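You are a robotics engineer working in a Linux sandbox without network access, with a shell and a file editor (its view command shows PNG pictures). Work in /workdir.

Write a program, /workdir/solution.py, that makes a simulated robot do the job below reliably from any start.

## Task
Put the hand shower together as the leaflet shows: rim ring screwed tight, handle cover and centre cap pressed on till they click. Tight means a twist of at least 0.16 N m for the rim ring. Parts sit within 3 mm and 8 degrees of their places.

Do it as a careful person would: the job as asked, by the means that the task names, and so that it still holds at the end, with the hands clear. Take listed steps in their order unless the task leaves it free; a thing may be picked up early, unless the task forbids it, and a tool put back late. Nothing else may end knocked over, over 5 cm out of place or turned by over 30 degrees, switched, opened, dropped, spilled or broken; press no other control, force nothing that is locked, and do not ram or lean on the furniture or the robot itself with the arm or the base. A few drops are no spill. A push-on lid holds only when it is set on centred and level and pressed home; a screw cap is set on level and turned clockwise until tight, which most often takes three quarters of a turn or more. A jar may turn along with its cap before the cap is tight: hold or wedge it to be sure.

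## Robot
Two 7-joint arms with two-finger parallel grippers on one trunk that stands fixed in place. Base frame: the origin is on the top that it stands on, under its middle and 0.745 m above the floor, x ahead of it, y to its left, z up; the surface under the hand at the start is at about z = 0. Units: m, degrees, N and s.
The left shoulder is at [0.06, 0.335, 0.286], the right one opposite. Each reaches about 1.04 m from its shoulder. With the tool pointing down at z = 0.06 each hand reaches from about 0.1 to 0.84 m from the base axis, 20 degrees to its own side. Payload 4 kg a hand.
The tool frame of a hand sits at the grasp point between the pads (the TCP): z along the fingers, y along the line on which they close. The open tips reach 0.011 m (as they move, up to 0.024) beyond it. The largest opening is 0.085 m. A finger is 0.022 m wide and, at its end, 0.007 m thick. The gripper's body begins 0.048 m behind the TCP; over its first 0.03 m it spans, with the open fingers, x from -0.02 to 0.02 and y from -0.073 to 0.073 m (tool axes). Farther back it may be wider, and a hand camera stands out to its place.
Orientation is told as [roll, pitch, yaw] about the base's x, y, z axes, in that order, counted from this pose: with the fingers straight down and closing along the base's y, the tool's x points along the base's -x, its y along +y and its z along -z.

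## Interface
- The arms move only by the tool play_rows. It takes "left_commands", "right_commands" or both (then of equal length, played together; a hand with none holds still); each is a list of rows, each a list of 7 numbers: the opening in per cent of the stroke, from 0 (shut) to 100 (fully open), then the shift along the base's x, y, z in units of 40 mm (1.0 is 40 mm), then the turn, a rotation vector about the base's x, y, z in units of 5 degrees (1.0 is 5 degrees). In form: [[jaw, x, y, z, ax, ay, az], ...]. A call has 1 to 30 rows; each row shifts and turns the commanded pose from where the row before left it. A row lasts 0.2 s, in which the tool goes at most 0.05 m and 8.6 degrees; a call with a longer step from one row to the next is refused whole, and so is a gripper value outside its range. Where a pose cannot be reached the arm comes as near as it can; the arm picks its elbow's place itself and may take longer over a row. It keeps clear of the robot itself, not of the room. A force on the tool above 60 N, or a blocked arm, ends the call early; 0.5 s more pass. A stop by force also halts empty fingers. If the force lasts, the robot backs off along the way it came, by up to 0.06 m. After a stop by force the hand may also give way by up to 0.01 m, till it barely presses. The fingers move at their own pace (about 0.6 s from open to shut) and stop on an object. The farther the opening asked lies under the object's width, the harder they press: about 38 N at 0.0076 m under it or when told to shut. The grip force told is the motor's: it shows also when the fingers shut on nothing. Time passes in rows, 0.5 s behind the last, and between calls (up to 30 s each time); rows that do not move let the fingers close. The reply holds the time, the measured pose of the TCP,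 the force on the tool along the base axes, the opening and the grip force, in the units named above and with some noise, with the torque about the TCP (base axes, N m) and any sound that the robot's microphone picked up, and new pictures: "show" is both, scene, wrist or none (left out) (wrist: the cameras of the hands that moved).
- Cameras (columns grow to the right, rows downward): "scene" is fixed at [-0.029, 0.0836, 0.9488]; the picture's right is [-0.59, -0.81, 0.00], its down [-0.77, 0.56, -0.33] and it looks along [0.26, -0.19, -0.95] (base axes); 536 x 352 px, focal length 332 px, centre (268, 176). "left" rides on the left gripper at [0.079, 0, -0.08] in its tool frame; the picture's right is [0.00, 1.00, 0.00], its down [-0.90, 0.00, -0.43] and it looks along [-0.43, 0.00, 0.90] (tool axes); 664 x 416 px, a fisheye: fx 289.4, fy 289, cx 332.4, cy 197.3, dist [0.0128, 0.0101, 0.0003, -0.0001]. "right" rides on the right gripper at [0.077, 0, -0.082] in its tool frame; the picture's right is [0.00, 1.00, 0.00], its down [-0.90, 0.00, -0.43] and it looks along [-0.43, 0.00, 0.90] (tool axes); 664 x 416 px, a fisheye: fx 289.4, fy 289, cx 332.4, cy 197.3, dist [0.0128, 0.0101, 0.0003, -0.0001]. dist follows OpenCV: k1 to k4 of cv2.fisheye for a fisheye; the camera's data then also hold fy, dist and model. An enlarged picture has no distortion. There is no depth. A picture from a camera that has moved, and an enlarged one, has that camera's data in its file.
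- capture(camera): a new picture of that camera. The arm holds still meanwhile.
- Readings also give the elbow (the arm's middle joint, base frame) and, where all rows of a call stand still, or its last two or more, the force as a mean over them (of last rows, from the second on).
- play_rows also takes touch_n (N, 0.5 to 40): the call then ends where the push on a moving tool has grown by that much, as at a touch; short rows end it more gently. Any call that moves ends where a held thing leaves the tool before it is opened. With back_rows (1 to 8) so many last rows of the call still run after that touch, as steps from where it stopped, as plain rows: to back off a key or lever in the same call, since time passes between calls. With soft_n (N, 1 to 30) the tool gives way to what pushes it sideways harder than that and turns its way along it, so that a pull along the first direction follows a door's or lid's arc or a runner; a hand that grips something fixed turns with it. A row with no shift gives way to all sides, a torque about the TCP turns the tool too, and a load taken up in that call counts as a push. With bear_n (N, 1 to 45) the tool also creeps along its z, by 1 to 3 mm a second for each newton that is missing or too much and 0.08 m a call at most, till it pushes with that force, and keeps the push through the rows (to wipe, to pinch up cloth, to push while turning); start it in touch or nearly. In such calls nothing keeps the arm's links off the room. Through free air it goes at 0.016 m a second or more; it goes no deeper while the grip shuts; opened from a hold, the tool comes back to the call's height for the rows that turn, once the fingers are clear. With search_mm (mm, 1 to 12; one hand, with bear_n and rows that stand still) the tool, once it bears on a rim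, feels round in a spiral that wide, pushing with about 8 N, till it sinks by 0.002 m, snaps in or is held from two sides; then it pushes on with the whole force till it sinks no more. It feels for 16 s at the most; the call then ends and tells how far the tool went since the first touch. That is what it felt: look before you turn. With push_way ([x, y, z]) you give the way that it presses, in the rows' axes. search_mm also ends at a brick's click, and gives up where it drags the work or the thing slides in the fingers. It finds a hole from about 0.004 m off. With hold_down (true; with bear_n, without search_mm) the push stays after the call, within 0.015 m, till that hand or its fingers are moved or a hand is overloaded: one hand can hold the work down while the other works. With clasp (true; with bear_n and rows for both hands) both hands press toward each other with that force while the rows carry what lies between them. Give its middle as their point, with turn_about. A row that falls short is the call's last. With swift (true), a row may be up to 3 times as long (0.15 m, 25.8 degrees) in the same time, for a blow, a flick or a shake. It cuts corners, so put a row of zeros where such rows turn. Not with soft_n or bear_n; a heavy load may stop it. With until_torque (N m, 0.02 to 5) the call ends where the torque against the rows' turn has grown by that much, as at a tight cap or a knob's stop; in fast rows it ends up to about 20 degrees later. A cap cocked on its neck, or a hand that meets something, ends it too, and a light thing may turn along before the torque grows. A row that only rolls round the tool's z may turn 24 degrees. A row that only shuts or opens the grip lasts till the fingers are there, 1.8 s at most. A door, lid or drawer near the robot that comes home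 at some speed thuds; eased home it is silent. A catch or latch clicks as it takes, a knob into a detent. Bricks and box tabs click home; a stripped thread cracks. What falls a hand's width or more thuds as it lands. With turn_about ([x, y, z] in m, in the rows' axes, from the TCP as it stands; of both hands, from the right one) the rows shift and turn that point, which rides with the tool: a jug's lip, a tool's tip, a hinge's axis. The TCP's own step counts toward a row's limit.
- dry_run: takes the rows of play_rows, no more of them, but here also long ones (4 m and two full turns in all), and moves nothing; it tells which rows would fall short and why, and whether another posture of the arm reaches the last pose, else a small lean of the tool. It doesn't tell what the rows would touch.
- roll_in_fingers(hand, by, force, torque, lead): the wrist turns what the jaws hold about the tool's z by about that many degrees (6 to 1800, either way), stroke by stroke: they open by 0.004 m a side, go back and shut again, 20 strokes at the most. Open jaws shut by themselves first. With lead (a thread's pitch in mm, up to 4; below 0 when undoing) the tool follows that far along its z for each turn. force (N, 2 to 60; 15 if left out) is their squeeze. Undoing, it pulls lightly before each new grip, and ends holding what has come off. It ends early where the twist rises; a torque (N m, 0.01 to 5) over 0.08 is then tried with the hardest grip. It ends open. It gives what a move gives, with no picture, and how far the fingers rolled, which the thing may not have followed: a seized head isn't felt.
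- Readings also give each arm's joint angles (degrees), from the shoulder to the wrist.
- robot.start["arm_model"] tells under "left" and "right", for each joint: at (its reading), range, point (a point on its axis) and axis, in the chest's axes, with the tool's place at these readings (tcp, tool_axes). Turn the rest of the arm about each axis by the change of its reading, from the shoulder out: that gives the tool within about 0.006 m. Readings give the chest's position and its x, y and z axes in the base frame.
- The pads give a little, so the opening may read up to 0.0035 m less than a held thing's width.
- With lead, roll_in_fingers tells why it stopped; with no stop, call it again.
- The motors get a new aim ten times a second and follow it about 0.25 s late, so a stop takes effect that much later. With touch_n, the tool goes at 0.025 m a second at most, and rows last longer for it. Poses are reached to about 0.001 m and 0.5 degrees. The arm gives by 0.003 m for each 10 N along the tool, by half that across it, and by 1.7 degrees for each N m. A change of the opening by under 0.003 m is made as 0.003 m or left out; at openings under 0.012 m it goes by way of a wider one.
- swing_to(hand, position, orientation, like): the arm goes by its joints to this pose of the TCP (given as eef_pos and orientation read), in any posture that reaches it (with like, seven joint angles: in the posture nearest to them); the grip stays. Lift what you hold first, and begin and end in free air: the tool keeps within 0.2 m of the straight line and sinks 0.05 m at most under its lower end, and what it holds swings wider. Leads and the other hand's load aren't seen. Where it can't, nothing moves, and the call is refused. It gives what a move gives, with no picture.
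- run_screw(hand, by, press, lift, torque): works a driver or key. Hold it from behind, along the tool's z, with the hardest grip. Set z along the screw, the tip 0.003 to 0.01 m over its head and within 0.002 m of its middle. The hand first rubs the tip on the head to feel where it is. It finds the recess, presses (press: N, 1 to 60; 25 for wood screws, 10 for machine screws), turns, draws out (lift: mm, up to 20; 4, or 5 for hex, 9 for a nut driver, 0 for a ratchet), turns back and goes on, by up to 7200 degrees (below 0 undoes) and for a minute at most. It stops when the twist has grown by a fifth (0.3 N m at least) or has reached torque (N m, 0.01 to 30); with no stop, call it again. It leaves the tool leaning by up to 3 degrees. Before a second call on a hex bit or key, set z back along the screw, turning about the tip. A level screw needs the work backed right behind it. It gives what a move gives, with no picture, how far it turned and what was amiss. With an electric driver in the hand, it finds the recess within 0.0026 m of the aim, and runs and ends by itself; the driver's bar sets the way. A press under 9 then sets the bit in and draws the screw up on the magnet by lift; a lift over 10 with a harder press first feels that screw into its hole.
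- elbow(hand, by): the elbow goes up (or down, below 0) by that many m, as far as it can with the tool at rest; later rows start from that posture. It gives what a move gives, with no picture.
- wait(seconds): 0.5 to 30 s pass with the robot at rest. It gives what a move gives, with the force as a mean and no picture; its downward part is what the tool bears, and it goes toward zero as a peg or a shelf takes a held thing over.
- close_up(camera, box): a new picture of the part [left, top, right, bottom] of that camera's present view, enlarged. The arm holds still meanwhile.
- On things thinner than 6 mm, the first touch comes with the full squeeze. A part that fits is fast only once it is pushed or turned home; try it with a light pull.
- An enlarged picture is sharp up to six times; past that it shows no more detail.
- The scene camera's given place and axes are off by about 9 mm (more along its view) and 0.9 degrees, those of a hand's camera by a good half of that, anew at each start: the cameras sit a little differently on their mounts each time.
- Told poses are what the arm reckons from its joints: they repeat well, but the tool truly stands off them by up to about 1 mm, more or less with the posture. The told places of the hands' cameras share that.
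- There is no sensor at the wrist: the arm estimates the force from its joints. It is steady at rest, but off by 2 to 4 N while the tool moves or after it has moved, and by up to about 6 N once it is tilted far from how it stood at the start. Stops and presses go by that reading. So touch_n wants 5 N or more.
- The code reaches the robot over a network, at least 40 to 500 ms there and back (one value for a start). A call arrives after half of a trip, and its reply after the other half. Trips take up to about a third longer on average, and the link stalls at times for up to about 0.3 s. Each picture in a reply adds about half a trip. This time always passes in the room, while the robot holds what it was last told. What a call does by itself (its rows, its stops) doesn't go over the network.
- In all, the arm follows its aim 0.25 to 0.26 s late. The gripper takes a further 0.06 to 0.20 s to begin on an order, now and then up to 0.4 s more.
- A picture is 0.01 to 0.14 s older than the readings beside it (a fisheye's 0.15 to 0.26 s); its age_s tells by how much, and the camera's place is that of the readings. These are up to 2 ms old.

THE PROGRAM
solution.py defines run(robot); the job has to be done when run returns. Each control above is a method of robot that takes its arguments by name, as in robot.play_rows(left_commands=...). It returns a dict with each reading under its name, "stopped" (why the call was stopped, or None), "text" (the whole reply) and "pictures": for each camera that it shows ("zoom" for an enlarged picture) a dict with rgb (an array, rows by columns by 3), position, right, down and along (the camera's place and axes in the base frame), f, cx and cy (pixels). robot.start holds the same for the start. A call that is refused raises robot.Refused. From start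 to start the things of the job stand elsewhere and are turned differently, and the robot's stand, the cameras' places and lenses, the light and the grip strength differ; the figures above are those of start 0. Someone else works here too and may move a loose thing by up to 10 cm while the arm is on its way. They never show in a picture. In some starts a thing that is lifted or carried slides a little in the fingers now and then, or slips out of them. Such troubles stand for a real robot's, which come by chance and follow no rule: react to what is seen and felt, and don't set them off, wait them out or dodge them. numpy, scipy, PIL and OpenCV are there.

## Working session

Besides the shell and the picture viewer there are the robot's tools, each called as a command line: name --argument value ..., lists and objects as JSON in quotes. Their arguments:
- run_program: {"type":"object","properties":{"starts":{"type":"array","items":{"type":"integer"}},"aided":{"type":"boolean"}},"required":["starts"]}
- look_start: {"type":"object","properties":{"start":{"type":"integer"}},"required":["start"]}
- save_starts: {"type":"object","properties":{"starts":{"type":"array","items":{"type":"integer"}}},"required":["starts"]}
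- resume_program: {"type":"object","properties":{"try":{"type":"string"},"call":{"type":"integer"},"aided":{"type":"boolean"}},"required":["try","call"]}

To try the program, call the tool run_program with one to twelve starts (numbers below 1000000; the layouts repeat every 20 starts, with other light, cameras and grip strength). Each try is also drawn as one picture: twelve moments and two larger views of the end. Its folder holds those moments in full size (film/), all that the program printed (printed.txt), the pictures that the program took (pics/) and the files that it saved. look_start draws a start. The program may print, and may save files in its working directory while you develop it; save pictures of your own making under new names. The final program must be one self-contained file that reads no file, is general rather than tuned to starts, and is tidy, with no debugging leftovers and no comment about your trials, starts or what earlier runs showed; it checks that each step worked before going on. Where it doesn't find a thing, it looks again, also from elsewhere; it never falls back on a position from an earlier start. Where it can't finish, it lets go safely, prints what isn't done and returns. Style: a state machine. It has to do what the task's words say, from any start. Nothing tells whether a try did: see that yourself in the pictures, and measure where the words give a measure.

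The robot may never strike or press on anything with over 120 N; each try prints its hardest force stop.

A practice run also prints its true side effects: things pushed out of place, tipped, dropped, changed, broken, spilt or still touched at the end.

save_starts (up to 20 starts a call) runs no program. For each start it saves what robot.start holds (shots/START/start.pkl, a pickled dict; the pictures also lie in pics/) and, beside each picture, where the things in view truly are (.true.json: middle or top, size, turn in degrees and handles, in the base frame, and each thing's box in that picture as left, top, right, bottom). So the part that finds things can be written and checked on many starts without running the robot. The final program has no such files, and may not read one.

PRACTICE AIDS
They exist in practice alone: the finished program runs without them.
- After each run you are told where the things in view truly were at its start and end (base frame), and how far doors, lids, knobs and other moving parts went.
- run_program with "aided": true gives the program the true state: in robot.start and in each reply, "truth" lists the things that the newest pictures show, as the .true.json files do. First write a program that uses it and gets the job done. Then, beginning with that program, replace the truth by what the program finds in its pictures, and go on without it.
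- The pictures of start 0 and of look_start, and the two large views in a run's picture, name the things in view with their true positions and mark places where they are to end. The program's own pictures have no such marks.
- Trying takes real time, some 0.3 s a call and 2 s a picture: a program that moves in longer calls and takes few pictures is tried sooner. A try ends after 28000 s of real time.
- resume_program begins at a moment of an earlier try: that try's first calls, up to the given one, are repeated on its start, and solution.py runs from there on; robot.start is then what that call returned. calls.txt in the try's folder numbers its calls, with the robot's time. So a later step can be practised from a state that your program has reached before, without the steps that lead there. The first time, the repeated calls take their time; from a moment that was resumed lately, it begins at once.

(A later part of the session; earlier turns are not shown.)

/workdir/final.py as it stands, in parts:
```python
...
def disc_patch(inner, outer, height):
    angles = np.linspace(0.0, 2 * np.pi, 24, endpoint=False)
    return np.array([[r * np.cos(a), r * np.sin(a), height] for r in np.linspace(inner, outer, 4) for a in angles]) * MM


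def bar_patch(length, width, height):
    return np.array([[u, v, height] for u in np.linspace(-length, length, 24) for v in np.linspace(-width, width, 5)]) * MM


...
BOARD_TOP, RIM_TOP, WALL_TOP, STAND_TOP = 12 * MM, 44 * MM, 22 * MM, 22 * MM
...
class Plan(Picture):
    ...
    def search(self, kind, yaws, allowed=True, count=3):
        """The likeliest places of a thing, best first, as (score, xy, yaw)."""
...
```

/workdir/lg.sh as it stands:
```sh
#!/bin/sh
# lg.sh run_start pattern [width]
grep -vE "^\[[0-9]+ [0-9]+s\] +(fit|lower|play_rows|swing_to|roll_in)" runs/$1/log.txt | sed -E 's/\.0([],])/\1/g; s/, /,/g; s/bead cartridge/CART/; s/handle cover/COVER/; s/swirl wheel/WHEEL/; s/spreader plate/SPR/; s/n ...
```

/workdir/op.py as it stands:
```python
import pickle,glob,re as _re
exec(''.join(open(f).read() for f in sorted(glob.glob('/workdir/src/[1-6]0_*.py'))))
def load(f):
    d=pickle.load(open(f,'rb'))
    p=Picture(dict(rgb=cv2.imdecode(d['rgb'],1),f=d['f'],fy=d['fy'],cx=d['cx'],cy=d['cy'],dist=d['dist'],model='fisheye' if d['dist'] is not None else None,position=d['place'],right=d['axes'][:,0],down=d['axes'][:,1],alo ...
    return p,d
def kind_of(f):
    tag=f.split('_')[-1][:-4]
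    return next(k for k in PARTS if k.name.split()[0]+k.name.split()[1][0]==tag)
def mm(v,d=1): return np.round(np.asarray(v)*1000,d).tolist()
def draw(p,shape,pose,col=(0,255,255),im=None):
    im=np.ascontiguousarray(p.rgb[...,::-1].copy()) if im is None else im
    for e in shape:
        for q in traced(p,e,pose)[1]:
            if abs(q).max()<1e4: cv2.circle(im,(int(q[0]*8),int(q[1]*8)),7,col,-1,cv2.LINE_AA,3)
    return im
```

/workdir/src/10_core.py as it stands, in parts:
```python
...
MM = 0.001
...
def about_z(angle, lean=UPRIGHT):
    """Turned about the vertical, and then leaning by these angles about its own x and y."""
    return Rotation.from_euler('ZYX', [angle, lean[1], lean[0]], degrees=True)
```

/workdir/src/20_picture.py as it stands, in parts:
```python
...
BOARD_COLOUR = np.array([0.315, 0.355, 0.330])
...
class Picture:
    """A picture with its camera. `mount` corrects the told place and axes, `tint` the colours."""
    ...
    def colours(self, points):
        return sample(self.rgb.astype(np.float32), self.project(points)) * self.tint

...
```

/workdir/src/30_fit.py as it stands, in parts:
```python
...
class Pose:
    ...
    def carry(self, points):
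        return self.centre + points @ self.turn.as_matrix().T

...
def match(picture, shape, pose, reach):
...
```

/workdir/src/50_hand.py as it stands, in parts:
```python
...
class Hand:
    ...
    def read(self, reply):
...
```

```bash
cd /workdir && grep -B3 "!! it slipped" runs/036_start63/log.txt | sed -E 's/\.0([],])/\1/g; s/, /,/g' | grep -v "fit " | cut -c1-200; ./lg.sh 036_start63 "WHEEL" 170 | sed -n '14,26p'; ./lg.sh 036_start65 "RING" 230 | head -12
```

```text
[131 245s] measure_held swirl wheel -> True | r [239.2,-121.6,103.8] hd -39 gap 45.2 held [-0.5,0.4,-20.5] tilt 0.1 yaw 0.0 TRUE [239,-121,84] tilt 0 yaw 169.0
[133 248s]     play_rows {} -> stopped in row 3 (right hand): the held thing left the tool; the commanded pose is now the measured one
[133 248s] insert swirl wheel -> !! it slipped out of the fingers | r [294,-167.4,80.6] hd -39 gap 33.9  TRUE [295,-163,53] tilt 41 yaw 168.0
--
[257 448s] approach rim seal -> PICK | l [140.3,-48.8,104.9] hd -45 gap 85.3 grasp left hd -45 tips 20.0 cost 0.0 TRUE [141,-50,22] tilt 0 yaw -45.0
[264 460s]       lower from [171.5,-21,56.2] to 37.3: touch=False at [171.3,-20.6,38.1] tips 13.2
[267 464s]     play_rows {} -> stopped in row 3 (left hand): the held thing left the tool; the commanded pose is now the measured one
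[267 464s] pick rim seal -> !! it slipped out of the fingers | l [171.3,-20,105.2] hd -45 gap 0.0  TRUE [146,-41,21] tilt 14 yaw -45.0
[133 248s] insert WHEEL -> !! it slipped out of the fingers | r [294,-167.4,80.6] hd -39 gap 33.9  TRUE [295,-163,53] tilt 41 yaw 168.0
[135 251s] recover WHEEL -> APPROACH | r [294.1,-167.7,105.4] hd -39 gap 43.5  TRUE [297,-162,51] tilt 74 yaw 150.0
[135 251s] approach WHEEL -> SURVEY | r [294.1,-167.7,105.4] hd -39 gap 43.5 grasp right hd 110 tips 2.8 cost 0.5 TRUE [297,-162,51] tilt 74 yaw 150.0
[137 254s] survey WHEEL -> APPROACH | r [296.9,-211.9,300.2] hd 45 gap 85.3 {'spread': [286,-29],'nozzle': [206,-213],'rim se': [141,-49],'rim ri': [482,-229],'centre': [
[137 254s]   SURVEY d024 WHEEL ok got [291,-161] yaw 0 true [297,-162,51] tilt 74 yaw 150.0
[141 260s]   INSPECT d025 WHEEL ok views 2 got [297,-161.6,50.9] 75 true [297,-162,51] 74 body [-0,5]
[141 260s] approach WHEEL -> PICK | r [344.1,-154.3,114.5] hd 120 gap 85.3 grasp right hd 50 tips 47.9 cost 0.6 TRUE [297,-162,51] tilt 74 yaw 150.0
[151 281s] pick WHEEL -> SET_ASIDE | r [297.8,-162.2,110.9] hd 50 gap 45.2 held [0.1,0,-18] tilt 74.6 yaw -76.4 TRUE [297,-162,93] tilt 73 yaw 150.0
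[158 297s] set_aside WHEEL -> APPROACH | r [346.8,-100.3,105.6] hd -60 gap 55.7  TRUE [353,-109,16] tilt 0 yaw 62.0
[160 300s]   INSPECT d028 WHEEL ok views 1 got [352.4,-108.6,16] 0 true [353,-109,16] 0 body [2,82]
[160 300s] approach WHEEL -> PICK | r [353.8,-112.1,105.2] hd -0 gap 85.3 grasp right hd 10 tips 14.8 cost 0.3 TRUE [353,-109,16] tilt 0 yaw 62.0
[170 314s] pick WHEEL -> ALIGN | r [352.8,-108.7,104.9] hd 10 gap 46.1 held [-0.4,0,-21.2] tilt 0.0 yaw 0.0 TRUE [352,-109,84] tilt 0 yaw 62.0
[172 317s] find_seat WHEEL -> None | r [238.9,-121.4,105.1] hd -39 gap 46.1 seat [293.2,-166,22] TRUE [239,-121,84] tilt 0 yaw 13.0
[260 560s] approach RING -> SURVEY | r [270.7,-122.6,104.4] hd -8 gap 85.3 grasp right hd 60 tips 11.7 cost 0.0 TRUE [385,-335,19] tilt 0 yaw 128.0
[263 564s] confirm RING -> False | r [333.2,-176.4,300.6] hd 45 gap 85.3  TRUE [385,-335,19] tilt 0 yaw 128.0
[263 564s] survey RING -> !! it is not in view | r [333.2,-176.4,300.6] hd 45 gap 85.3 {'centre': [503,-169]} TRUE [385,-335,19] tilt 0 yaw 128.0
[264 568s] recover RING -> APPROACH | r [333.2,-176.4,300.5] hd 45 gap 85.3  TRUE [385,-335,19] tilt 0 yaw 128.0
[264 568s] approach RING -> SURVEY | r [333.2,-176.4,300.5] hd 45 gap 85.3 grasp right hd 60 tips 11.7 cost 0.0 TRUE [385,-335,19] tilt 0 yaw 128.0
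[266 570s] survey RING -> APPROACH | r [213.5,-113.8,270.3] hd 45 gap 85.3 {'rim ri': [388,-336],'centre': [505,-170]} TRUE [385,-335,19] tilt 0 yaw 128.0
[268 575s] approach RING -> PICK | r [388.7,-335.5,105.1] hd 20 gap 85.3 grasp right hd 10 tips 15.5 cost 0.1 TRUE [385,-335,19] tilt 0 yaw 128.0
[278 594s] pick RING -> ALIGN | r [384.5,-334.2,105.2] hd 10 gap 59.7 held [0.4,-0,-15.7] tilt 0.0 yaw 0.0 TRUE [385,-334,90] tilt 0 yaw 127.0
[280 596s] find_seat RING -> None | r [286.7,-185.9,104.7] hd 52 gap 59.7 seat [328.8,-131.1,43] TRUE [287,-186,89] tilt 0 yaw 170.0
[281 596s] measure_held RING -> True | r [286.7,-185.9,104.7] hd 52 gap 59.7 held [0.4,-0.2,-15.7] tilt 0.2 yaw -0.0 TRUE [287,-186,89] tilt 0 yaw 170.0
[286 607s] insert RING -> TIGHTEN | r [327.9,-131.7,62.4] hd 52 gap 59.7  TRUE [329,-131,47] tilt 0 yaw 169.0
[289 680s] tighten RING -> CHECK | r [328.6,-130.6,105.9] hd -81 gap 74.0  TRUE [329,-131,43] tilt 0 yaw 171.0
```

```bash
cd /workdir && cat > rl.py <<'E'
"load pictures of a run with the mount/tint that the program had"
from op import *
import json,re,os
def mounts(run):
    m={}
    for l in open(f'runs/{run}/log.txt'):
        x=re.match(r'\[.*?\] calibrate .*\| (\w) .*mount (\[.*?\]) (\[.*?\])',l)
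        if x: m[x[1]]=np.r_[np.array(eval(x[2]))*MM,np.radians(eval(x[3]))]
    return m
def raw(f):
    j=json.load(open(f[:-4]+'.json')); j['rgb']=cv2.imread(f)[...,::-1]; return j
def events(run,pattern):
    "(match, picture files of the calls since the previous state line)"
    calls=open(f'runs/{run}/calls.txt').read().split('\n'); pics=sorted(glob.glob(f'runs/{run}/pics/*.png'))[3:]
    nums=[int(c.split()[0]) for c in calls if re.search('capture|close_up',c)]
    assert len(nums)==len(pics),(len(nums),len(pics))
    by=dict(zip(nums,pics)); last=0
    for l in open(f'runs/{run}/log.txt'):
        x=re.match(r'\[(\d+) \d+s\] (\w+) ',l)
        if not x: continue
        n=int(x[1]); m=re.search(pattern,l)
        if m: yield m,[by[k] for k in range(last+1,n+1) if k in by]
        last=n
def tint_of(run,side):
    for m,fs in events(run,r'\] calibrate .*\| '+side+r' (\[.*?\])'):
        p=Picture(raw(fs[-4])); c=np.array(eval(m[1]))*MM; c[2]=RIM_TOP
        b=np.median(p.colours(c+disc_patch(42,60,-32)),axis=0); return BOARD_COLOUR/(b/b.sum())
E
cat > t20.py <<'E'
from rl import *
for d in sorted(glob.glob('runs/036_*')):
    run=d[5:]; M=mounts(run)
    for m,fs in events(run,r'measure_held handle cover -> \w+ \| (\w) (\[.*?\]) hd (\S+) gap \S+ held (\[.*?\])'):
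        p=Picture(raw(fs[-1]),M[m[1]],tint_of(run,m[1])); tool=Pose(np.array(eval(m[2]))*MM,about_z(float(m[3])))
        pose=Pose(tool.carry(np.array([0,eval(m[4])[1],-20.3])*MM),tool.turn)
        out=run[-2:]+m[1]
        for x in (-45,-35,0,35,38,39,40,41,42,43,44,47):
            c=p.colours(pose.carry(np.array([[x,y,7] for y in range(-6,7,2)])*MM)).mean(0); T=c.sum()+12
            out+=f' {(c[2]-c[0])/T*100:4.1f}'
        c=p.colours(pose.carry(bar_patch(30,6,7))).mean(0); print(out,'rgb',c.round(),'g %.3f'%((c[1]-(c[0]+c[2])/2)/c.sum()))
E
python3 t20.py
```

```text
45r  1.3 13.3 14.2 15.5 15.4 15.7 15.5 14.1  2.7  1.5  1.3  1.3 rgb [ 97. 133. 153.] g 0.019
60l  1.5 10.0  9.9 10.4 10.5 10.3  8.1  3.5  1.5  1.5  1.5  1.4 rgb [161. 206. 222.] g 0.024
60r -0.1 10.4 10.8 11.0 10.9 11.0 10.9 11.1 13.1 -1.6 -2.0 -2.3 rgb [163. 213. 231.] g 0.026
63r  1.6  1.6 14.0 14.9 15.0 15.1 15.0 14.8 14.8 15.1 14.9 14.9 rgb [110. 149. 167.] g 0.025
65r  1.5 14.1 14.2 15.7 15.6 15.6 14.9  3.4  1.6  1.6  1.6  1.7 rgb [ 92. 128. 147.] g 0.022
66r  1.3 13.8 13.6 15.1 15.4 15.4 13.0 11.4  1.6  1.5  1.7  1.5 rgb [ 94. 128. 147.] g 0.020
69r 13.6 14.9 14.7  1.4  1.4  1.3  1.3  1.5  1.5  1.5  1.4  1.6 rgb [ 84. 116. 136.] g 0.018
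70l  1.7 14.9 14.9 16.1 16.1 16.1 15.6 12.1  1.7  1.7  1.7  1.9 rgb [ 86. 118. 138.] g 0.018
71r  1.4 14.4 14.7 15.5 15.4 15.2 15.4 14.1  2.3  1.3  1.8  1.4 rgb [ 89. 124. 143.] g 0.023
72l 13.5 13.7 14.6  1.7  1.7  1.7  1.9  1.7  1.8  1.8  1.8  1.8 rgb [ 94. 129. 146.] g 0.025
73l  1.2 13.5 14.1 14.8 15.1 15.1 13.3 10.9  1.6  1.7  1.7  1.8 rgb [100. 137. 158.] g 0.020
74l  1.5 14.2 13.8 15.4 15.3 15.3 15.3 12.7  2.0  1.5  1.6  1.7 rgb [104. 144. 165.] g 0.022
74l  1.4 13.2 12.5 15.2 15.2 15.4 15.3 15.3 13.7  5.8  1.6  1.7 rgb [109. 150. 172.] g 0.022
76l 11.9 14.3 14.3  1.6  1.8  1.8  1.8  1.9  1.8  1.7  1.9  1.9 rgb [ 84. 116. 135.] g 0.019
```

```bash
cd /workdir; ls; wc -l src/*.py; cat build.sh; cat src/10_core.py
```

```text
__pycache__
build.sh
cal.pkl
collect_old.py
dev.py
ds.py
e1.py
ed.py
exp
exp.sh
final.py
lg.sh
lib0.py
m1.py
mont.py
op.py
pics
rl.py
runs
shots
solution.py
src
src_032
start0
t1.py
t10.py
t11.py
t12.py
t13.py
t14.py
t15.py
t16.py
t17.py
t18.py
t19.py
t2.py
t20.py
t3.py
t4.py
t5.py
t6.py
t7.py
t8.py
t9.py
tab.py
v
x1.npy
   46 src/10_core.py
  100 src/20_picture.py
  229 src/30_fit.py
  171 src/40_things.py
  188 src/50_hand.py
  164 src/60_plan.py
  612 src/70_job.py
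  147 src/90_dev.py
 1657 total
#!/bin/sh
# ./build.sh [final | "DROPS=2; ASSIST=True"]
cd /workdir
cat src/[1-7]0_*.py > final.py
if [ "$1" = final ]; then cp final.py solution.py; else cat final.py src/90_dev.py | sed "s/^#MODE/$1/" > solution.py; fi
python3 -m py_compile solution.py && wc -l solution.py
"""Assembles the hand shower on its board, in the order of the leaflet.

Lengths are in metres and angles in degrees. A hand's "heading" is the way in which its camera
sticks out; the fingers close across it. The board's frame has u along the shower's handle and
v toward the leaflet.
"""
import re
from contextlib import suppress
from copy import copy
from dataclasses import dataclass, replace
from enum import Enum, auto
from functools import lru_cache
from itertools import product

import cv2
import numpy as np
from scipy.interpolate import interp1d
from scipy.ndimage import map_coordinates
from scipy.optimize import least_squares
from scipy.spatial import ConvexHull
from scipy.spatial.distance import cdist
from scipy.spatial.transform import Rotation

MM = 0.001
UPRIGHT = (0.0, 0.0)


def wrap(angle):
    return (angle + 180.0) % 360.0 - 180.0


def way(angle):
    return np.array([np.cos(np.radians(angle)), np.sin(np.radians(angle))])


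def bearing(vector):
    return float(np.degrees(np.arctan2(vector[1], vector[0])))


def at(xy, z):
    return np.array([xy[0], xy[1], z], float)


def about_z(angle, lean=UPRIGHT):
    """Turned about the vertical, and then leaning by these angles about its own x and y."""
    return Rotation.from_euler('ZYX', [angle, lean[1], lean[0]], degrees=True)
```

```bash
cd /workdir; cat src/70_job.py | head -420
```

```text
# ---------------------------------------------------------------- the job

class State(Enum):
    FIND_BOARD = auto()
    SURVEY = auto()
    APPROACH = auto()
    PICK = auto()
    SET_ASIDE = auto()
    ALIGN = auto()
    INSERT = auto()
    TIGHTEN = auto()
    PRESS = auto()
    CHECK = auto()
    CHECK_SEAL = auto()
    RECOVER = auto()
    FINISH = auto()


class Trouble(Exception):
    """A step did not go as it should."""


MISFITS = (ValueError, RuntimeError, cv2.error)     # what a fit raises on a picture that makes no sense
TROUBLE_LIMIT = 14
VISIT_LIMIT = 150
SEATED = 2 * MM


class Job:
    """One method for each state; each returns the state that follows."""

    def __init__(self, robot):
        self.robot = robot
        self.hands = [Hand(robot, 'left'), Hand(robot, 'right')]
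        self.hand = self.hands[0]
        self.todo = list(PARTS)
        self.body = None        # the cup's rim, with the board's axes
        self.lying = {}         # where each loose part was last seen
        self.grasp = None
        self.held = None        # the held part's pose in the tool's frame
        self.held_gap = 0.0
        self.looks = 0
        self.begin_part()

    def begin_part(self):
        self.visits = self.troubles = self.misses = self.asides = 0
        self.handled = False    # it has been lifted
        self.fastened = False   # it has clicked, or is screwed tight
        self.rejected = False   # it is at its place, but does not sit right
        self.refuted = []       # places where the part was thought to lie and didn't
        self.blocked = []       # grasps that didn't work
        self.taken = []         # places where something stood in the way

    def run(self):
        state = State.FIND_BOARD
        while state is not State.FINISH:
            self.visits += 1
            try:
                state = getattr(self, state.name.lower())()
            except (Trouble, self.robot.Refused, *MISFITS) as trouble:
                print(f'{self.kind.name}: {trouble}')
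                self.troubles += 1
                state = State.RECOVER
            if self.troubles > TROUBLE_LIMIT or self.visits > VISIT_LIMIT:
                state = State.FINISH
        self.finish()

    # -- what is known

    @property
    def kind(self):
        return self.todo[0]

    @property
    def board(self):
        return Pose.flat(self.body.xy(*np.negative(CUP_ON_BOARD)), 0.0, self.body.yaw)

    @property
    def cup_shape(self):
        return OPEN_CUP if RING in self.todo else RINGED_CUP

    @property
    def seat(self):
        """Where the present part belongs."""
        xy = self.body.xy(*CHANNEL_ON_BODY) if self.kind.long else self.body.centre
        return Pose(at(xy, self.kind.seat * MM), self.body.turn)

    def seat_heading(self, hand):
        """Along the handle for long parts; for round ones near the present heading, with the wrist at ease."""
        xy = self.seat.centre
        if self.kind.long:
            return min((self.body.yaw, self.body.yaw + 180), key=lambda heading: abs(hand.roll(xy, heading)))
        return hand.azimuth(xy) + float(np.clip(hand.roll(xy, hand.heading), -45, 45))

    def seat_strain(self, hand):
        return strain(hand, self.seat.centre, self.seat_heading(hand))

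    def placer(self):
        """The hand that suits the seat."""
        return min(self.hands, key=lambda hand: self.seat_strain(hand) + 5.0 * (hand is not self.hand))

    def obstacles(self, stand=True):
        others = [stone for kind, pose in self.lying.items() if kind is not self.kind for stone in footprint(kind, pose)]
        return np.array(fixtures(self.board, RING not in self.todo, stand) + others + self.taken)

    def on_stand(self, pose):
        return self.kind is SEAL and np.linalg.norm(pose.centre[:2] - self.board.xy(*STAND_ON_BOARD)) < 15 * MM

    def on_seat(self, pose):
        return np.linalg.norm((pose.centre - self.seat.centre)[:2]) < 15 * MM

    def outside(self, xy):
        """How far this place lies beyond the board's edge."""
        return (np.abs(self.board.local(at(xy, 0.0))[:2]) - [0.29, 0.125]).max()

    def rests(self, guess):
        """The heights at which the present part's middle may rest level at about this place."""
        if self.on_stand(guess):
            return [STAND_TOP]
        if self.on_seat(guess):
            return [guess.centre[2]]
        outside = self.outside(guess.centre)
        floors = [BOARD_TOP] * bool(outside < 12 * MM) + [0.0] * bool(outside > -5 * MM)
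        return [floor + self.kind.size[2] * MM / 2 for floor in floors]

    def holding(self):
        return self.held is not None and self.hand.gap > max(self.held_gap - 5 * MM, self.held_gap / 2)

    # -- moving

    def go(self, *place, **options):
        """A move through free air that has to arrive, with the held part still there."""
        for _ in range(3):
            stop = self.hand.move(*place, **options)
            self.confirm_hold()
            if stop is None:
                return
            if 'left the tool' not in stop:
                break
        raise Trouble(f'the move ended early ({stop})')

    def confirm_hold(self):
        if self.held is not None and not self.holding():
            self.held = None
            raise Trouble('it slipped out of the fingers')

    def rise(self, gap=None):
        """Goes straight up till the fingers and what they hold are above everything on the board."""
        hand, z = self.hand, TRAVEL_Z
        if gap is not None:
            hand.grip(gap)
        if self.held is not None:
            z = max(z, CLEAR_Z + half_height(self.kind, hand.turn * self.held.turn) - hand.turn.apply(self.held.centre)[2])
        self.go(z=max(z, hand.aim[2]), step=0.02)
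        if hand.lean != UPRIGHT and self.held is None:
            self.go(lean=UPRIGHT)

    def look_from(self, xy, z, heading, **options):
        """Brings the hand to rest as near to this viewpoint as the arm allows."""
        far = min(REACH[1], np.sqrt(0.72 ** 2 - (z + 0.03) ** 2))
        self.go(self.hand.aloof(self.hand.within(xy, REACH[0] + 0.01, far)), z, heading, rest=2, **options)

    def use(self, hand):
        """Makes this the working hand, with the other one out of the way and its camera calibrated."""
        if hand is not self.hand or hand.parked:
            self.hand.park()
            self.hand = hand
            hand.swing(hand.within(self.body.centre, far=0.6), hand.azimuth(self.body.centre))
        if hand.mount is None:
            self.calibrate()

    def calibrate(self):
        """Finds the camera's true place on the hand from views of the cup with the wrist turned."""
        hand, shape, cup = self.hand, self.cup_shape, self.body
        ahead = hand.azimuth(cup.centre)
        self.look_from(cup.centre[:2] - 0.06 * way(ahead), 0.19, ahead, gap=STROKE)
        pictures = [hand.view(cup.centre, 0.075)]
        board = np.median(pictures[0].colours(cup.carry(disc_patch(42, 60, -32))) / pictures[0].tint, axis=0)
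        hand.tint = BOARD_COLOUR / (board / board.sum())
        cup = sweep(pictures, shape, along_sight(pictures[0], cup, (-10, 0, 10)), 40, 1.2)
        sight = cup.centre - pictures[0].place
        cup = Pose(cup.centre + sight * (RIM_TOP - cup.centre[2]) / sight[2], cup.turn)
        for roll in (-85, 0, 85):
            self.look_from(cup.centre[:2], 0.09, ahead + roll)
            pictures.append(hand.view(cup.centre, 0.05))
        mount, sighting = bundle(pictures, shape, cup)
        if sighting.support < 0.5:
            self.body = None
            raise Trouble('the shower body is not where the board has it')
        hand.mount, self.body = mount, sighting.pose

    # -- the states

    def find_board(self):
        """Looks for the board from high up, and then for the body on it."""
        hand = self.hand
        for other in self.hands:
            if not other.parked:
                other.move(other.within(other.aim, far=0.6), HIGH_Z)
        next(other for other in self.hands if other is not hand).park()
        for place, heading in (((0.30, -0.05), 20.0), ((0.36, 0.12), 0.0), ((0.33, -0.16), -20.0)):
            hand.swing(hand.within(np.array(place) * [1.0, hand.sign], far=0.6), heading * hand.sign)
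            hand.move(rest=2)
            seen, found = hand.view(), []
            for green in (0.96, 1.0, 1.04):
                picture = seen.tinted((1.0, green, 1.0))
                plan = Plan([picture], Pose.flat((0.35, 0.0), BOARD_TOP), (0.55, 0.65), 5 * MM)
                found.append((*plan.search(BOARD, np.arange(0.0, 180.0, 3.0), count=1)[0], picture))
            score, xy, yaw, picture = max(found, key=lambda option: option[0])
            if score > 0.4:
                yaw += 180.0 * (way(yaw + 90) @ xy < 0)
                board = settle([picture], BOARD.shape, Pose.flat(xy, BOARD_TOP, yaw), (10, 10, 0, 0, 0, 3), (10, 5, 3)).pose
                self.body = Pose.flat(board.xy(*CUP_ON_BOARD), RIM_TOP, board.yaw)
                self.calibrate()
                return State.SURVEY if self.held is None else State.ALIGN
        raise Trouble('the board is not in view')

    def survey(self):
        """Looks down on the whole board for the loose parts, from another place each time that one is missed."""
        self.use(self.hand)
        board, kind = self.board, self.kind
        u, v, z = ((0, -50, 0.30), (-130, -90, 0.27), (130, -90, 0.27), (0, 20, 0.34))[self.looks % 4]
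        self.look_from(board.xy(u, v), z, board.yaw + 90, gap=STROKE)
        plan = Plan([self.hand.view()], Pose.flat(board.centre, 0.02, board.yaw), (0.44, 0.3), MM)
        u, v, _ = np.moveaxis(board.local(plan.points), -1, 0)

        def distance(xy):
            return np.linalg.norm(plan.points[..., :2] - xy[:2], axis=2)

        reached = [(distance(hand.shoulder) > REACH[0]) & (distance(hand.shoulder) < REACH[1]) for hand in self.hands]
        allowed = ((v < 0.15) | (np.abs(u) > 0.25)) & np.any(reached, axis=0) & (distance(np.zeros(2)) > 0.1)
        allowed &= distance(self.body.centre) > 22 * MM
        self.lying = {}
        for part in self.todo:
            where = np.all([allowed] + [distance(xy) > 15 * MM for xy in self.refuted * (part is kind)], axis=0)
            for score, xy, yaw in plan.search(part, board.yaw + np.arange(0.0, 180.0, 7.5) if part.long else [0.0], where):
                pose = Pose.flat(xy, BOARD_TOP + part.size[2] * MM / 2, yaw)
                if score > (0.45 if part.shade == 'grey' else 0.18) and (self.outside(xy) < 0 or self.confirm(part, pose)):
                    self.lying[part] = pose
                    break
        if kind not in self.lying and self.handled:
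            where = np.all([np.abs(u) < 0.31, np.abs(v) < 0.14] + [distance(xy) > 20 * MM for xy in self.refuted], axis=0)
            if kind.shade == 'grey':
                where &= (np.abs(u) < 0.285) & (np.abs(v) < 0.12) & (distance(self.body.centre) > 31 * MM * (kind is not NOZZLE))
                for part, pose in self.lying.items():
                    where &= distance(pose.centre) > (part.size[0] / 2 + 2) * MM
            xy = plan.blot(kind, where)
            if xy is None and all(np.linalg.norm(old - self.seat.centre[:2]) > MM for old in self.refuted):
                xy = self.seat.centre
            if xy is not None:
                yaw = plan.search(kind, np.arange(0.0, 180.0, 7.5), distance(xy) < 10 * MM, 1)[0][2] if kind.long else 0.0
                self.lying[kind] = Pose.flat(xy, 0.03, yaw)
        if kind in self.lying:
            return State.APPROACH
        self.looks += 1
        if self.looks % 4 == 0:
            self.refuted = []
        if self.handled:
            return State.CHECK
        raise Trouble('it is not in view')

    def confirm(self, part, guess):
        """Whether an enlarged picture from afar shows this part beside the board."""
        picture = self.hand.view(guess.centre, part.size[0] * MM / 2 + 0.03)
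        sighting = fit_flat(picture, part, Pose.flat(guess.centre, part.size[2] * MM / 2, guess.yaw))
        return likeness(picture, part, sighting.pose) > 0.5 and sighting.support > (0.9 if part.shade == 'grey' else 0.3) * part.sure

    def choose_grasp(self, pose):
        kind, on_stand = self.kind, self.on_stand(pose)
        obstacles, best = self.obstacles(stand=not on_stand), None
        for grasp in wall_grasps(pose, on_stand) if kind is SEAL else (long_grasps if kind.long else round_grasps)(kind, pose):
            tight = replace(grasp, tips=max(grasp.tips, (pose.tilt > 10) * 13 * MM)).crowding(obstacles)
            for hand in self.hands:
                cost = grasp.cost + tight + grasp.strain(hand) + min(self.seat_strain(hand), 15.0)
                cost += (wrap(grasp.heading - hand.heading) / 120) ** 2 if hand is self.hand else 5.0
                cost += sum(20.0 if old.hand is hand else 10.0 for old in self.blocked
                            if np.linalg.norm(old.xy - grasp.xy) < 12 * MM and abs(wrap(2 * (old.heading - grasp.heading))) < 50)
                if cost < (best.cost if best else np.inf):
                    best = replace(grasp, cost=cost, hand=hand)
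        if best is None:
            raise Trouble('it lies out of reach')
        return best

    def inspect(self, guess):
        """The part's pose, from where the hand is and, unless it lies level, from a second place. None if it isn't there."""
        hand, kind = self.hand, self.kind
        picture = hand.view(guess.centre, kind.size[0] * MM / 2 + 0.028)
        level = max((fit_flat(picture, kind, Pose.flat(guess.centre, z, guess.yaw)) for z in self.rests(guess)),
                    key=lambda sighting: sighting.support)
        seen = likeness(picture, kind, level.pose)
        if level.support >= kind.sure and seen > 0.5:
            return level.pose
        if seen < 0.25 and not self.handled:
            return None
        inward = self.body.centre[:2] - hand.aim[:2]
        aside = way(hand.heading + 90) * np.sign(way(hand.heading + 90) @ inward + 1e-9)
        self.look_from(hand.aim[:2] + 0.05 * aside - 0.02 * way(hand.heading), TRAVEL_Z + 0.01, hand.heading)
        start = level.pose if seen > 0.6 else guess
        second = hand.view(start.centre, kind.size[0] * MM / 2 + 0.035)
        tilted = fit_tilted([picture, second], kind, Pose.flat(start.centre, start.centre[2], start.yaw))
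        return tilted.pose if tilted.support >= 0.7 * kind.sure and likeness(second, kind, tilted.pose) > 0.5 else None

    def approach(self):
        """Goes over the part with the hand that suits it, and looks at it closely."""
        kind = self.kind
        if kind not in self.lying:
            return State.SURVEY
        guess = self.lying[kind]
        grasp = self.choose_grasp(guess)
        self.use(grasp.hand)
        self.blocked.append(grasp)
        self.look_from(guess.centre, TRAVEL_Z, grasp.heading, gap=STROKE)
        self.blocked.pop()
        pose = self.inspect(guess)
        if pose is None:
            self.refuted.append(self.lying.pop(kind).centre[:2])
            raise Trouble('it is not where it was seen')
        if np.linalg.norm((pose.centre - self.seat.centre)[:2]) < 4 * MM and pose.tilt < 15 and not self.rejected:
            del self.lying[kind]
            return State.CHECK
        self.lying[kind] = pose
        self.grasp = self.choose_grasp(pose)
        if self.grasp.hand is not grasp.hand or np.linalg.norm((pose.centre - guess.centre)[:2]) > 15 * MM:
            return State.APPROACH
        return State.PICK

    def pick(self):
        hand, kind, grasp, pose = self.hand, self.kind, self.grasp, self.lying[self.kind]
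        pinch, place = kind is SEAL, grasp.place
        opened = tip_length(grasp.opening) - tip_length(grasp.width)
        self.blocked.append(grasp)
        self.go(place[:2], hand.aim[2], grasp.heading, gap=grasp.opening, lean=grasp.lean)
        hand.arrive(place[:2], place[2] + opened + max(16 * MM, 32 * MM - grasp.tips))
        if hand.lower(place[2] - 3 * MM * pinch, 2 * MM) and hand.place[2] > place[2]:
            if hand.place[2] - place[2] - opened > max(0.0, BOARD_TOP * (pose.tilt > 10) - grasp.tips) + 3 * MM:
                raise Trouble('the fingers met something on their way down')
            hand.move(z=hand.aim[2] - opened)
        hand.grip(0.0)
        if abs(hand.gap - grasp.width) > min((7 if pose.tilt > 10 else 4) * MM, grasp.width / 2):
            hand.grip(grasp.opening)
            raise Trouble('the fingers did not close on it')
        self.blocked.pop()
        if pose.tilt > LEVEL:
            self.taken += stones(pose, (0, 0), (0, 0), kind.size[0] / 2, 20)
        plain = pose.tilt <= LEVEL and hand.lean == UPRIGHT
        middle = hand.tool.local(pose.centre)
        if plain or not pinch:
            middle[1] = np.sign(middle[1]) * SEAL_WALL_RADIUS * pinch
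        self.held, self.held_gap = Pose(middle, Rotation.identity() if plain else hand.turn.inv() * pose.turn), hand.gap
        self.refuted, self.handled, self.fastened, self.rejected = [], True, False, False
        del self.lying[kind]
        if kind is RING and self.on_seat(pose) and pose.centre[2] < RING.entered * MM and pose.tilt < 10:
            hand.screw(-1080.0)
        self.go(z=hand.aim[2] + 27 * MM, step=0.01, rest=1)
        self.rise()
        return State.ALIGN if plain and np.isfinite(self.seat_strain(hand)) else State.SET_ASIDE

    def free_spot(self):
        """A clear place on the board for this hand, and also for one that reaches the seat."""
        hand, board, obstacles = self.hand, self.board, self.obstacles()
        radius = max(self.kind.size[0] * MM / 2, 0.042 * (self.kind is SEAL), 0.025)
        placer, options = self.placer(), []
        for u, v in product(range(-260, 261, 10), range(-100, 101, 10)):
            xy = board.xy(u, v)
            room = min(room_at(at(xy, BOARD_TOP + MM)[None], obstacles), 0.3 - abs(u) * MM, 0.135 - abs(v) * MM) - radius
            cost = crowding(room - 18 * MM) + 10 * np.linalg.norm(xy - hand.place[:2])
            cost += sum(4 * strain(other, xy, other.azimuth(xy)) for other in (hand, placer))
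            options.append((cost, xy))
        return min(options, key=lambda option: option[0])[1]

    def set_aside(self):
        """Lays the held part upright on a clear place of the board, to be taken anew."""
        hand, kind, held = self.hand, self.kind, self.held
        spot, obstacles = self.free_spot(), self.obstacles()
        tilt = Pose(spot, hand.turn * held.turn).tilt
        lean = righting(held) if tilt > STEEP else hand.lean
        fingertips = np.array([0.0, 0.0, -tip_length(hand.gap)])
        dip = -about_z(0.0, lean).apply(hand_points(0, round(hand.gap / 2 / MM)))[:, 2].min()

        def placed(heading):
            xy = spot + about_z(heading, lean).apply(fingertips - held.centre)[:2]
            return Grasp(xy, heading, BOARD_TOP + dip + MM, hand.gap, lean=lean)

        def cost(grasp):
            other = min(strain(self.placer(), grasp.xy, grasp.heading), 1.0)
            return grasp.crowding(obstacles) + 3 * (min(grasp.strain(hand), 100.0) + other)

        grasp = min(map(placed, range(0, 360, 15)), key=cost)
        self.go(grasp.place[:2], heading=grasp.heading)
        self.go(lean=lean)
        level = max(BOARD_TOP + half_height(kind, hand.turn * held.turn) - hand.turn.apply(held.centre)[2], grasp.place[2] - MM)
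        self.go(z=level + 22 * MM, step=0.015)
        hand.lower(grasp.place[2] - 4 * MM, 2 * MM)
        if hand.place[2] > level + (7 if tilt < 20 else 18) * MM:
            self.taken += stones(Pose.flat(spot, 0.0), (0, 0), (0, 0), 20, 30)
            raise Trouble('the place for it is taken')
        self.held = None
        self.asides += 1
        self.lying[kind] = Pose.flat(spot, BOARD_TOP + kind.size[2] * MM / 2, grasp.heading)
        self.rise(hand.gap + 11 * MM)
        return State.APPROACH

    def viewpoint(self):
        """Where the hand stops to look at the seat: beside it, with the held part over clear board."""
        hand, seat, obstacles = self.hand, self.seat.centre[:2], self.obstacles()
        if self.kind.long:
            heading = self.seat_heading(hand)
            options = [(seat - 0.072 * way(heading) + side * way(heading + 90), heading) for side in (-0.05, 0.05)]
        else:
            options = [(seat - 0.07 * way(heading), heading) for heading in hand.azimuth(seat) + np.arange(-75, 76, 15)]

        def cost(option):
            xy, heading = option
            under = Pose.flat(xy, 0.0, heading).carry(self.held.centre * [1.0, 1.0, 0.0]) + [0.0, 0.0, BOARD_TOP + MM]
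            short = max(self.kind.size[1] * MM / 2 + 5 * MM - room_at(under[None], obstacles), 0.0)
            return short / (5 * MM) + min(strain(hand, xy, heading), 100.0) + 30 * np.linalg.norm(xy - hand.place[:2])

        return min(options, key=cost)
```

```bash
cd /workdir; sed -n 420,620p src/70_job.py
```

```text
        return min(options, key=cost)

    def find_seat(self):
        """Looks past the held part at the place where it belongs, and renews the body's pose."""
        hand, kind = self.hand, self.kind
        xy, heading = self.viewpoint()
        self.look_from(xy, TRAVEL_Z, heading)
        if kind.long:
            guess = Pose(at(self.seat.centre, WALL_TOP), self.body.turn)
            picture = hand.view(guess.centre, 0.058)
            rough = sweep([picture], CHANNEL, turned(guess, np.arange(-2, 2.1, 0.5)), 5, 0.3)
            rough = Pose(guess.carry(np.clip(guess.local(rough.centre), [-MM, -1, 0], [MM, 1, 0])), rough.turn)
            sighting = settle([picture], CHANNEL, rough, (1, 1, 0, 0, 0, 1), (1.2, 0.7, 0.5), guess.turn)
        else:
            picture = hand.view(self.body.centre, 0.042)
            rough = sweep([picture], self.cup_shape, [self.body], 8, 0.3)
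            sighting = settle([picture], self.cup_shape, rough, (1, 1, 0, 0, 0, 0), (0.5, 0.4))
        if sighting.support < 0.4:
            self.body = None
            raise Trouble('the shower body is not where it was')
        self.body = Pose(at(sighting.pose.xy(-CHANNEL_ON_BODY[0] * kind.long, 0), RIM_TOP), sighting.pose.turn)

    def measure_held(self):
        """Measures how the part sits in the fingers. Returns whether it is level and held deep enough."""
        hand, kind, shape = self.hand, self.kind, self.kind.shaded or self.kind.shape
        guess = Pose(hand.tool.carry(self.held.centre), hand.turn)
        picture = hand.view(guess.centre, kind.size[0] * MM / 2 + 0.012)
        rough = sweep([picture], shape, along_sight(picture, guess, (0, -2, 2, 4, 6, 8)), 6, 0.5)
        free = settle([picture], shape, rough, (2, 2, 3, 3 * (kind is SEAL), 4, 2 * kind.long), frame=hand.turn)
        if free.support < 0.7 * kind.sure:
            return False
        pose = free.pose
        sight = pose.centre - picture.place
        drop = guess.centre[2] - pose.centre[2]
        if abs(drop) < 2 * MM and pose.tilt < 3:
            pose = Pose.flat(pose.centre + 0.5 * sight * drop / sight[2], pose.centre[2] + 0.5 * drop, pose.yaw)
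            pose = settle([picture], shape, pose, (1, 1, 0, 0, 0, kind.long), (0.6, 0.5)).pose
        self.held = Pose(hand.tool.local(pose.centre), hand.turn.inv() * pose.turn)
        return pose.tilt < (3.5 if kind.long else 5) and pose.centre[2] + kind.size[2] * MM / 2 > hand.tips + 2 * MM

    def align(self):
        """Carries the part to the body, and measures both."""
        self.find_seat()
        return State.INSERT if self.measure_held() or self.asides % 4 == 3 else State.SET_ASIDE

    def insert(self):
        """Lowers the part into its place, feeling for the way in if it catches."""
        hand, kind, seat, held = self.hand, self.kind, self.seat, self.held
        heading = hand.heading
        if kind.long:
            heading += wrap(2 * (seat.yaw - held.yaw - heading)) / 2
        xy = seat.centre[:2] - about_z(heading).apply(held.centre)[:2]
        self.go(xy, TRAVEL_Z, heading)
        hand.snapped = False
        hand.arrive(xy, (kind.entry + 3) * MM - held.centre[2])
        self.confirm_hold()
        bottom = max((kind.seat - 3) * MM - held.centre[2], hand.aim[2] - 30 * MM)
        hand.lower(bottom)
        self.confirm_hold()
        if hand.place[2] + held.centre[2] > kind.entered * MM:
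            hand.move(rest=2, bear_n=20.0 if kind is CAP else 10.0, search_mm=3.0)
            hand.resync()
            self.confirm_hold()
        if hand.place[2] + held.centre[2] > kind.entered * MM:
            self.misses += 1
            raise Trouble('it does not go in')
        if kind is RING:
            return State.TIGHTEN
        self.held, self.fastened = None, hand.snapped and kind in (COVER, CAP)
        self.rise(hand.gap + 10 * MM)
        return State.PRESS if kind in (COVER, CAP) and not self.fastened else State.CHECK

    def tighten(self):
        """Screws the ring down till its twist rises, and rises again at once."""
        hand, self.held = self.hand, None
        for _ in range(4):
            if hand.screw(1080.0) < 30 and 'twist' in hand.text:
                self.fastened = True
                self.rise()
                return State.CHECK
        raise Trouble('it does not get tight')

    def feel_top(self):
        """Lowers the fingertips onto the part in its place. Returns how much too high they stop."""
        hand, kind, xy = self.hand, self.kind, self.seat.centre[:2]
        tip = tip_length(kind.probe * MM)
        top = (kind.seat + kind.size[2] / 2) * MM + tip
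        self.go(xy, TRAVEL_Z, self.seat_heading(hand), gap=kind.probe * MM, rest=2)
        hand.arrive(xy, 70 * MM + tip)
        for force in (TOUCH, 2 * TOUCH):
            if not hand.lower(top - 4 * MM, 2 * MM, force) or hand.place[2] < top + SEATED:
                break
        return hand.place[2] - top

    def press(self):
        """Presses the part home with the shut fingers, harder step by step, till it snaps."""
        hand = self.hand
        hand.snapped = False
        if -SEATED < self.feel_top() < 3 * SEATED:
            idle, limit = hand.push, hand.aim[2] - 25 * MM
            while not hand.snapped and hand.push - idle < 50 and hand.aim[2] > limit:
                if hand.move(z=hand.aim[2] - (3.0 if hand.push - idle < 35 else 1.2) * MM, step=1.5 * MM, rest=1):
                    break
        self.fastened = hand.snapped
        self.rise()
        if not self.fastened:
            raise Trouble('it does not click')
        return State.CHECK

    def check(self):
        """Feels whether the part sits at its height, and is fastened if it has to be."""
        kind = self.kind
        self.use(self.placer())
        if kind is SEAL:
            return State.CHECK_SEAL
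        excess = self.feel_top()
        self.rise()
        if excess < -SEATED:
            raise Trouble('it is not in its place')
        if excess > SEATED or (kind is RING and not self.fastened):
            self.lying[kind], self.rejected = Pose(self.seat.centre + [0.0, 0.0, excess], self.seat.turn), True
            raise Trouble('it does not sit right')
        if kind in (COVER, CAP) and not self.fastened:
            return State.PRESS
        return self.next_part()

    def check_seal(self):
        """Looks whether the seal lies round the cup. If one side has caught on the rim, the fingers spread it off."""
        hand, seat = self.hand, self.seat
        heading = self.seat_heading(hand)
        self.look_from(seat.centre[:2] - 0.06 * way(heading), TRAVEL_Z, heading, gap=STROKE)
        pose = self.inspect(seat)
        if pose is None:
            raise Trouble('it is not in its place')
        offset = pose.centre - seat.centre
        if np.linalg.norm(offset) < SEATED and pose.tilt <= LEVEL:
            return self.next_part()
        self.misses += 1
        if self.misses % 4 == 0 or not self.on_seat(pose):
            self.lying[SEAL], self.rejected = pose, True
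            raise Trouble('it does not sit right')
        across = bearing(pose.up if pose.tilt > LEVEL else offset) + 90
        heading = min((across, across + 180), key=lambda h: abs(hand.roll(seat.centre, h)))
        self.go(seat.centre[:2], TRAVEL_Z, heading, gap=11 * MM, rest=2)
        hand.arrive(seat.centre[:2], 66 * MM + tip_length(11 * MM))
        hand.lower(47 * MM + tip_length(11 * MM))
        hand.move(z=hand.aim[2] - 1.5 * MM, gap=38 * MM, rest=3)
        self.rise(20 * MM)
        return State.CHECK_SEAL

    def next_part(self):
        self.todo.pop(0)
        self.begin_part()
        return State.APPROACH if self.todo else State.FINISH

    def get_clear(self):
        """Goes up from the board; fingers that do not hold the part open first."""
        hand = self.hand
        if not self.holding():
            self.held = None
            if hand.gap < STROKE - 20 * MM and not hand.parked:
                hand.grip(hand.gap + 10 * MM)
        self.rise()

    def recover(self):
        """Gets clear, and goes on from what the hand holds."""
        self.get_clear()
        if self.body is None:
            return State.FIND_BOARD
        if self.held is not None:
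            return State.ALIGN if self.misses % 2 and self.held.tilt <= LEVEL else State.SET_ASIDE
        return State.APPROACH

    def put_down(self):
        """Lays down what is held: on a clear place, or else right under the hand."""
        if self.held is not None and self.body is not None:
            with suppress(Trouble, self.robot.Refused):
                self.set_aside()
        if self.held is not None:
            self.hand.lower(tip_length(self.hand.gap), 4 * MM)
            self.held = None
            self.rise(self.hand.gap + 10 * MM)

    def finish(self):
        """Lets go of anything that is held, clears the hands away and tells what is not done."""
        for step in (self.get_clear, self.put_down, self.hand.park):
            with suppress(Trouble, self.robot.Refused):
                step()
        print('Not done: ' + ', '.join(kind.name for kind in self.todo) if self.todo else 'The hand shower is assembled.')


def run(robot):
    Job(robot).run()
```

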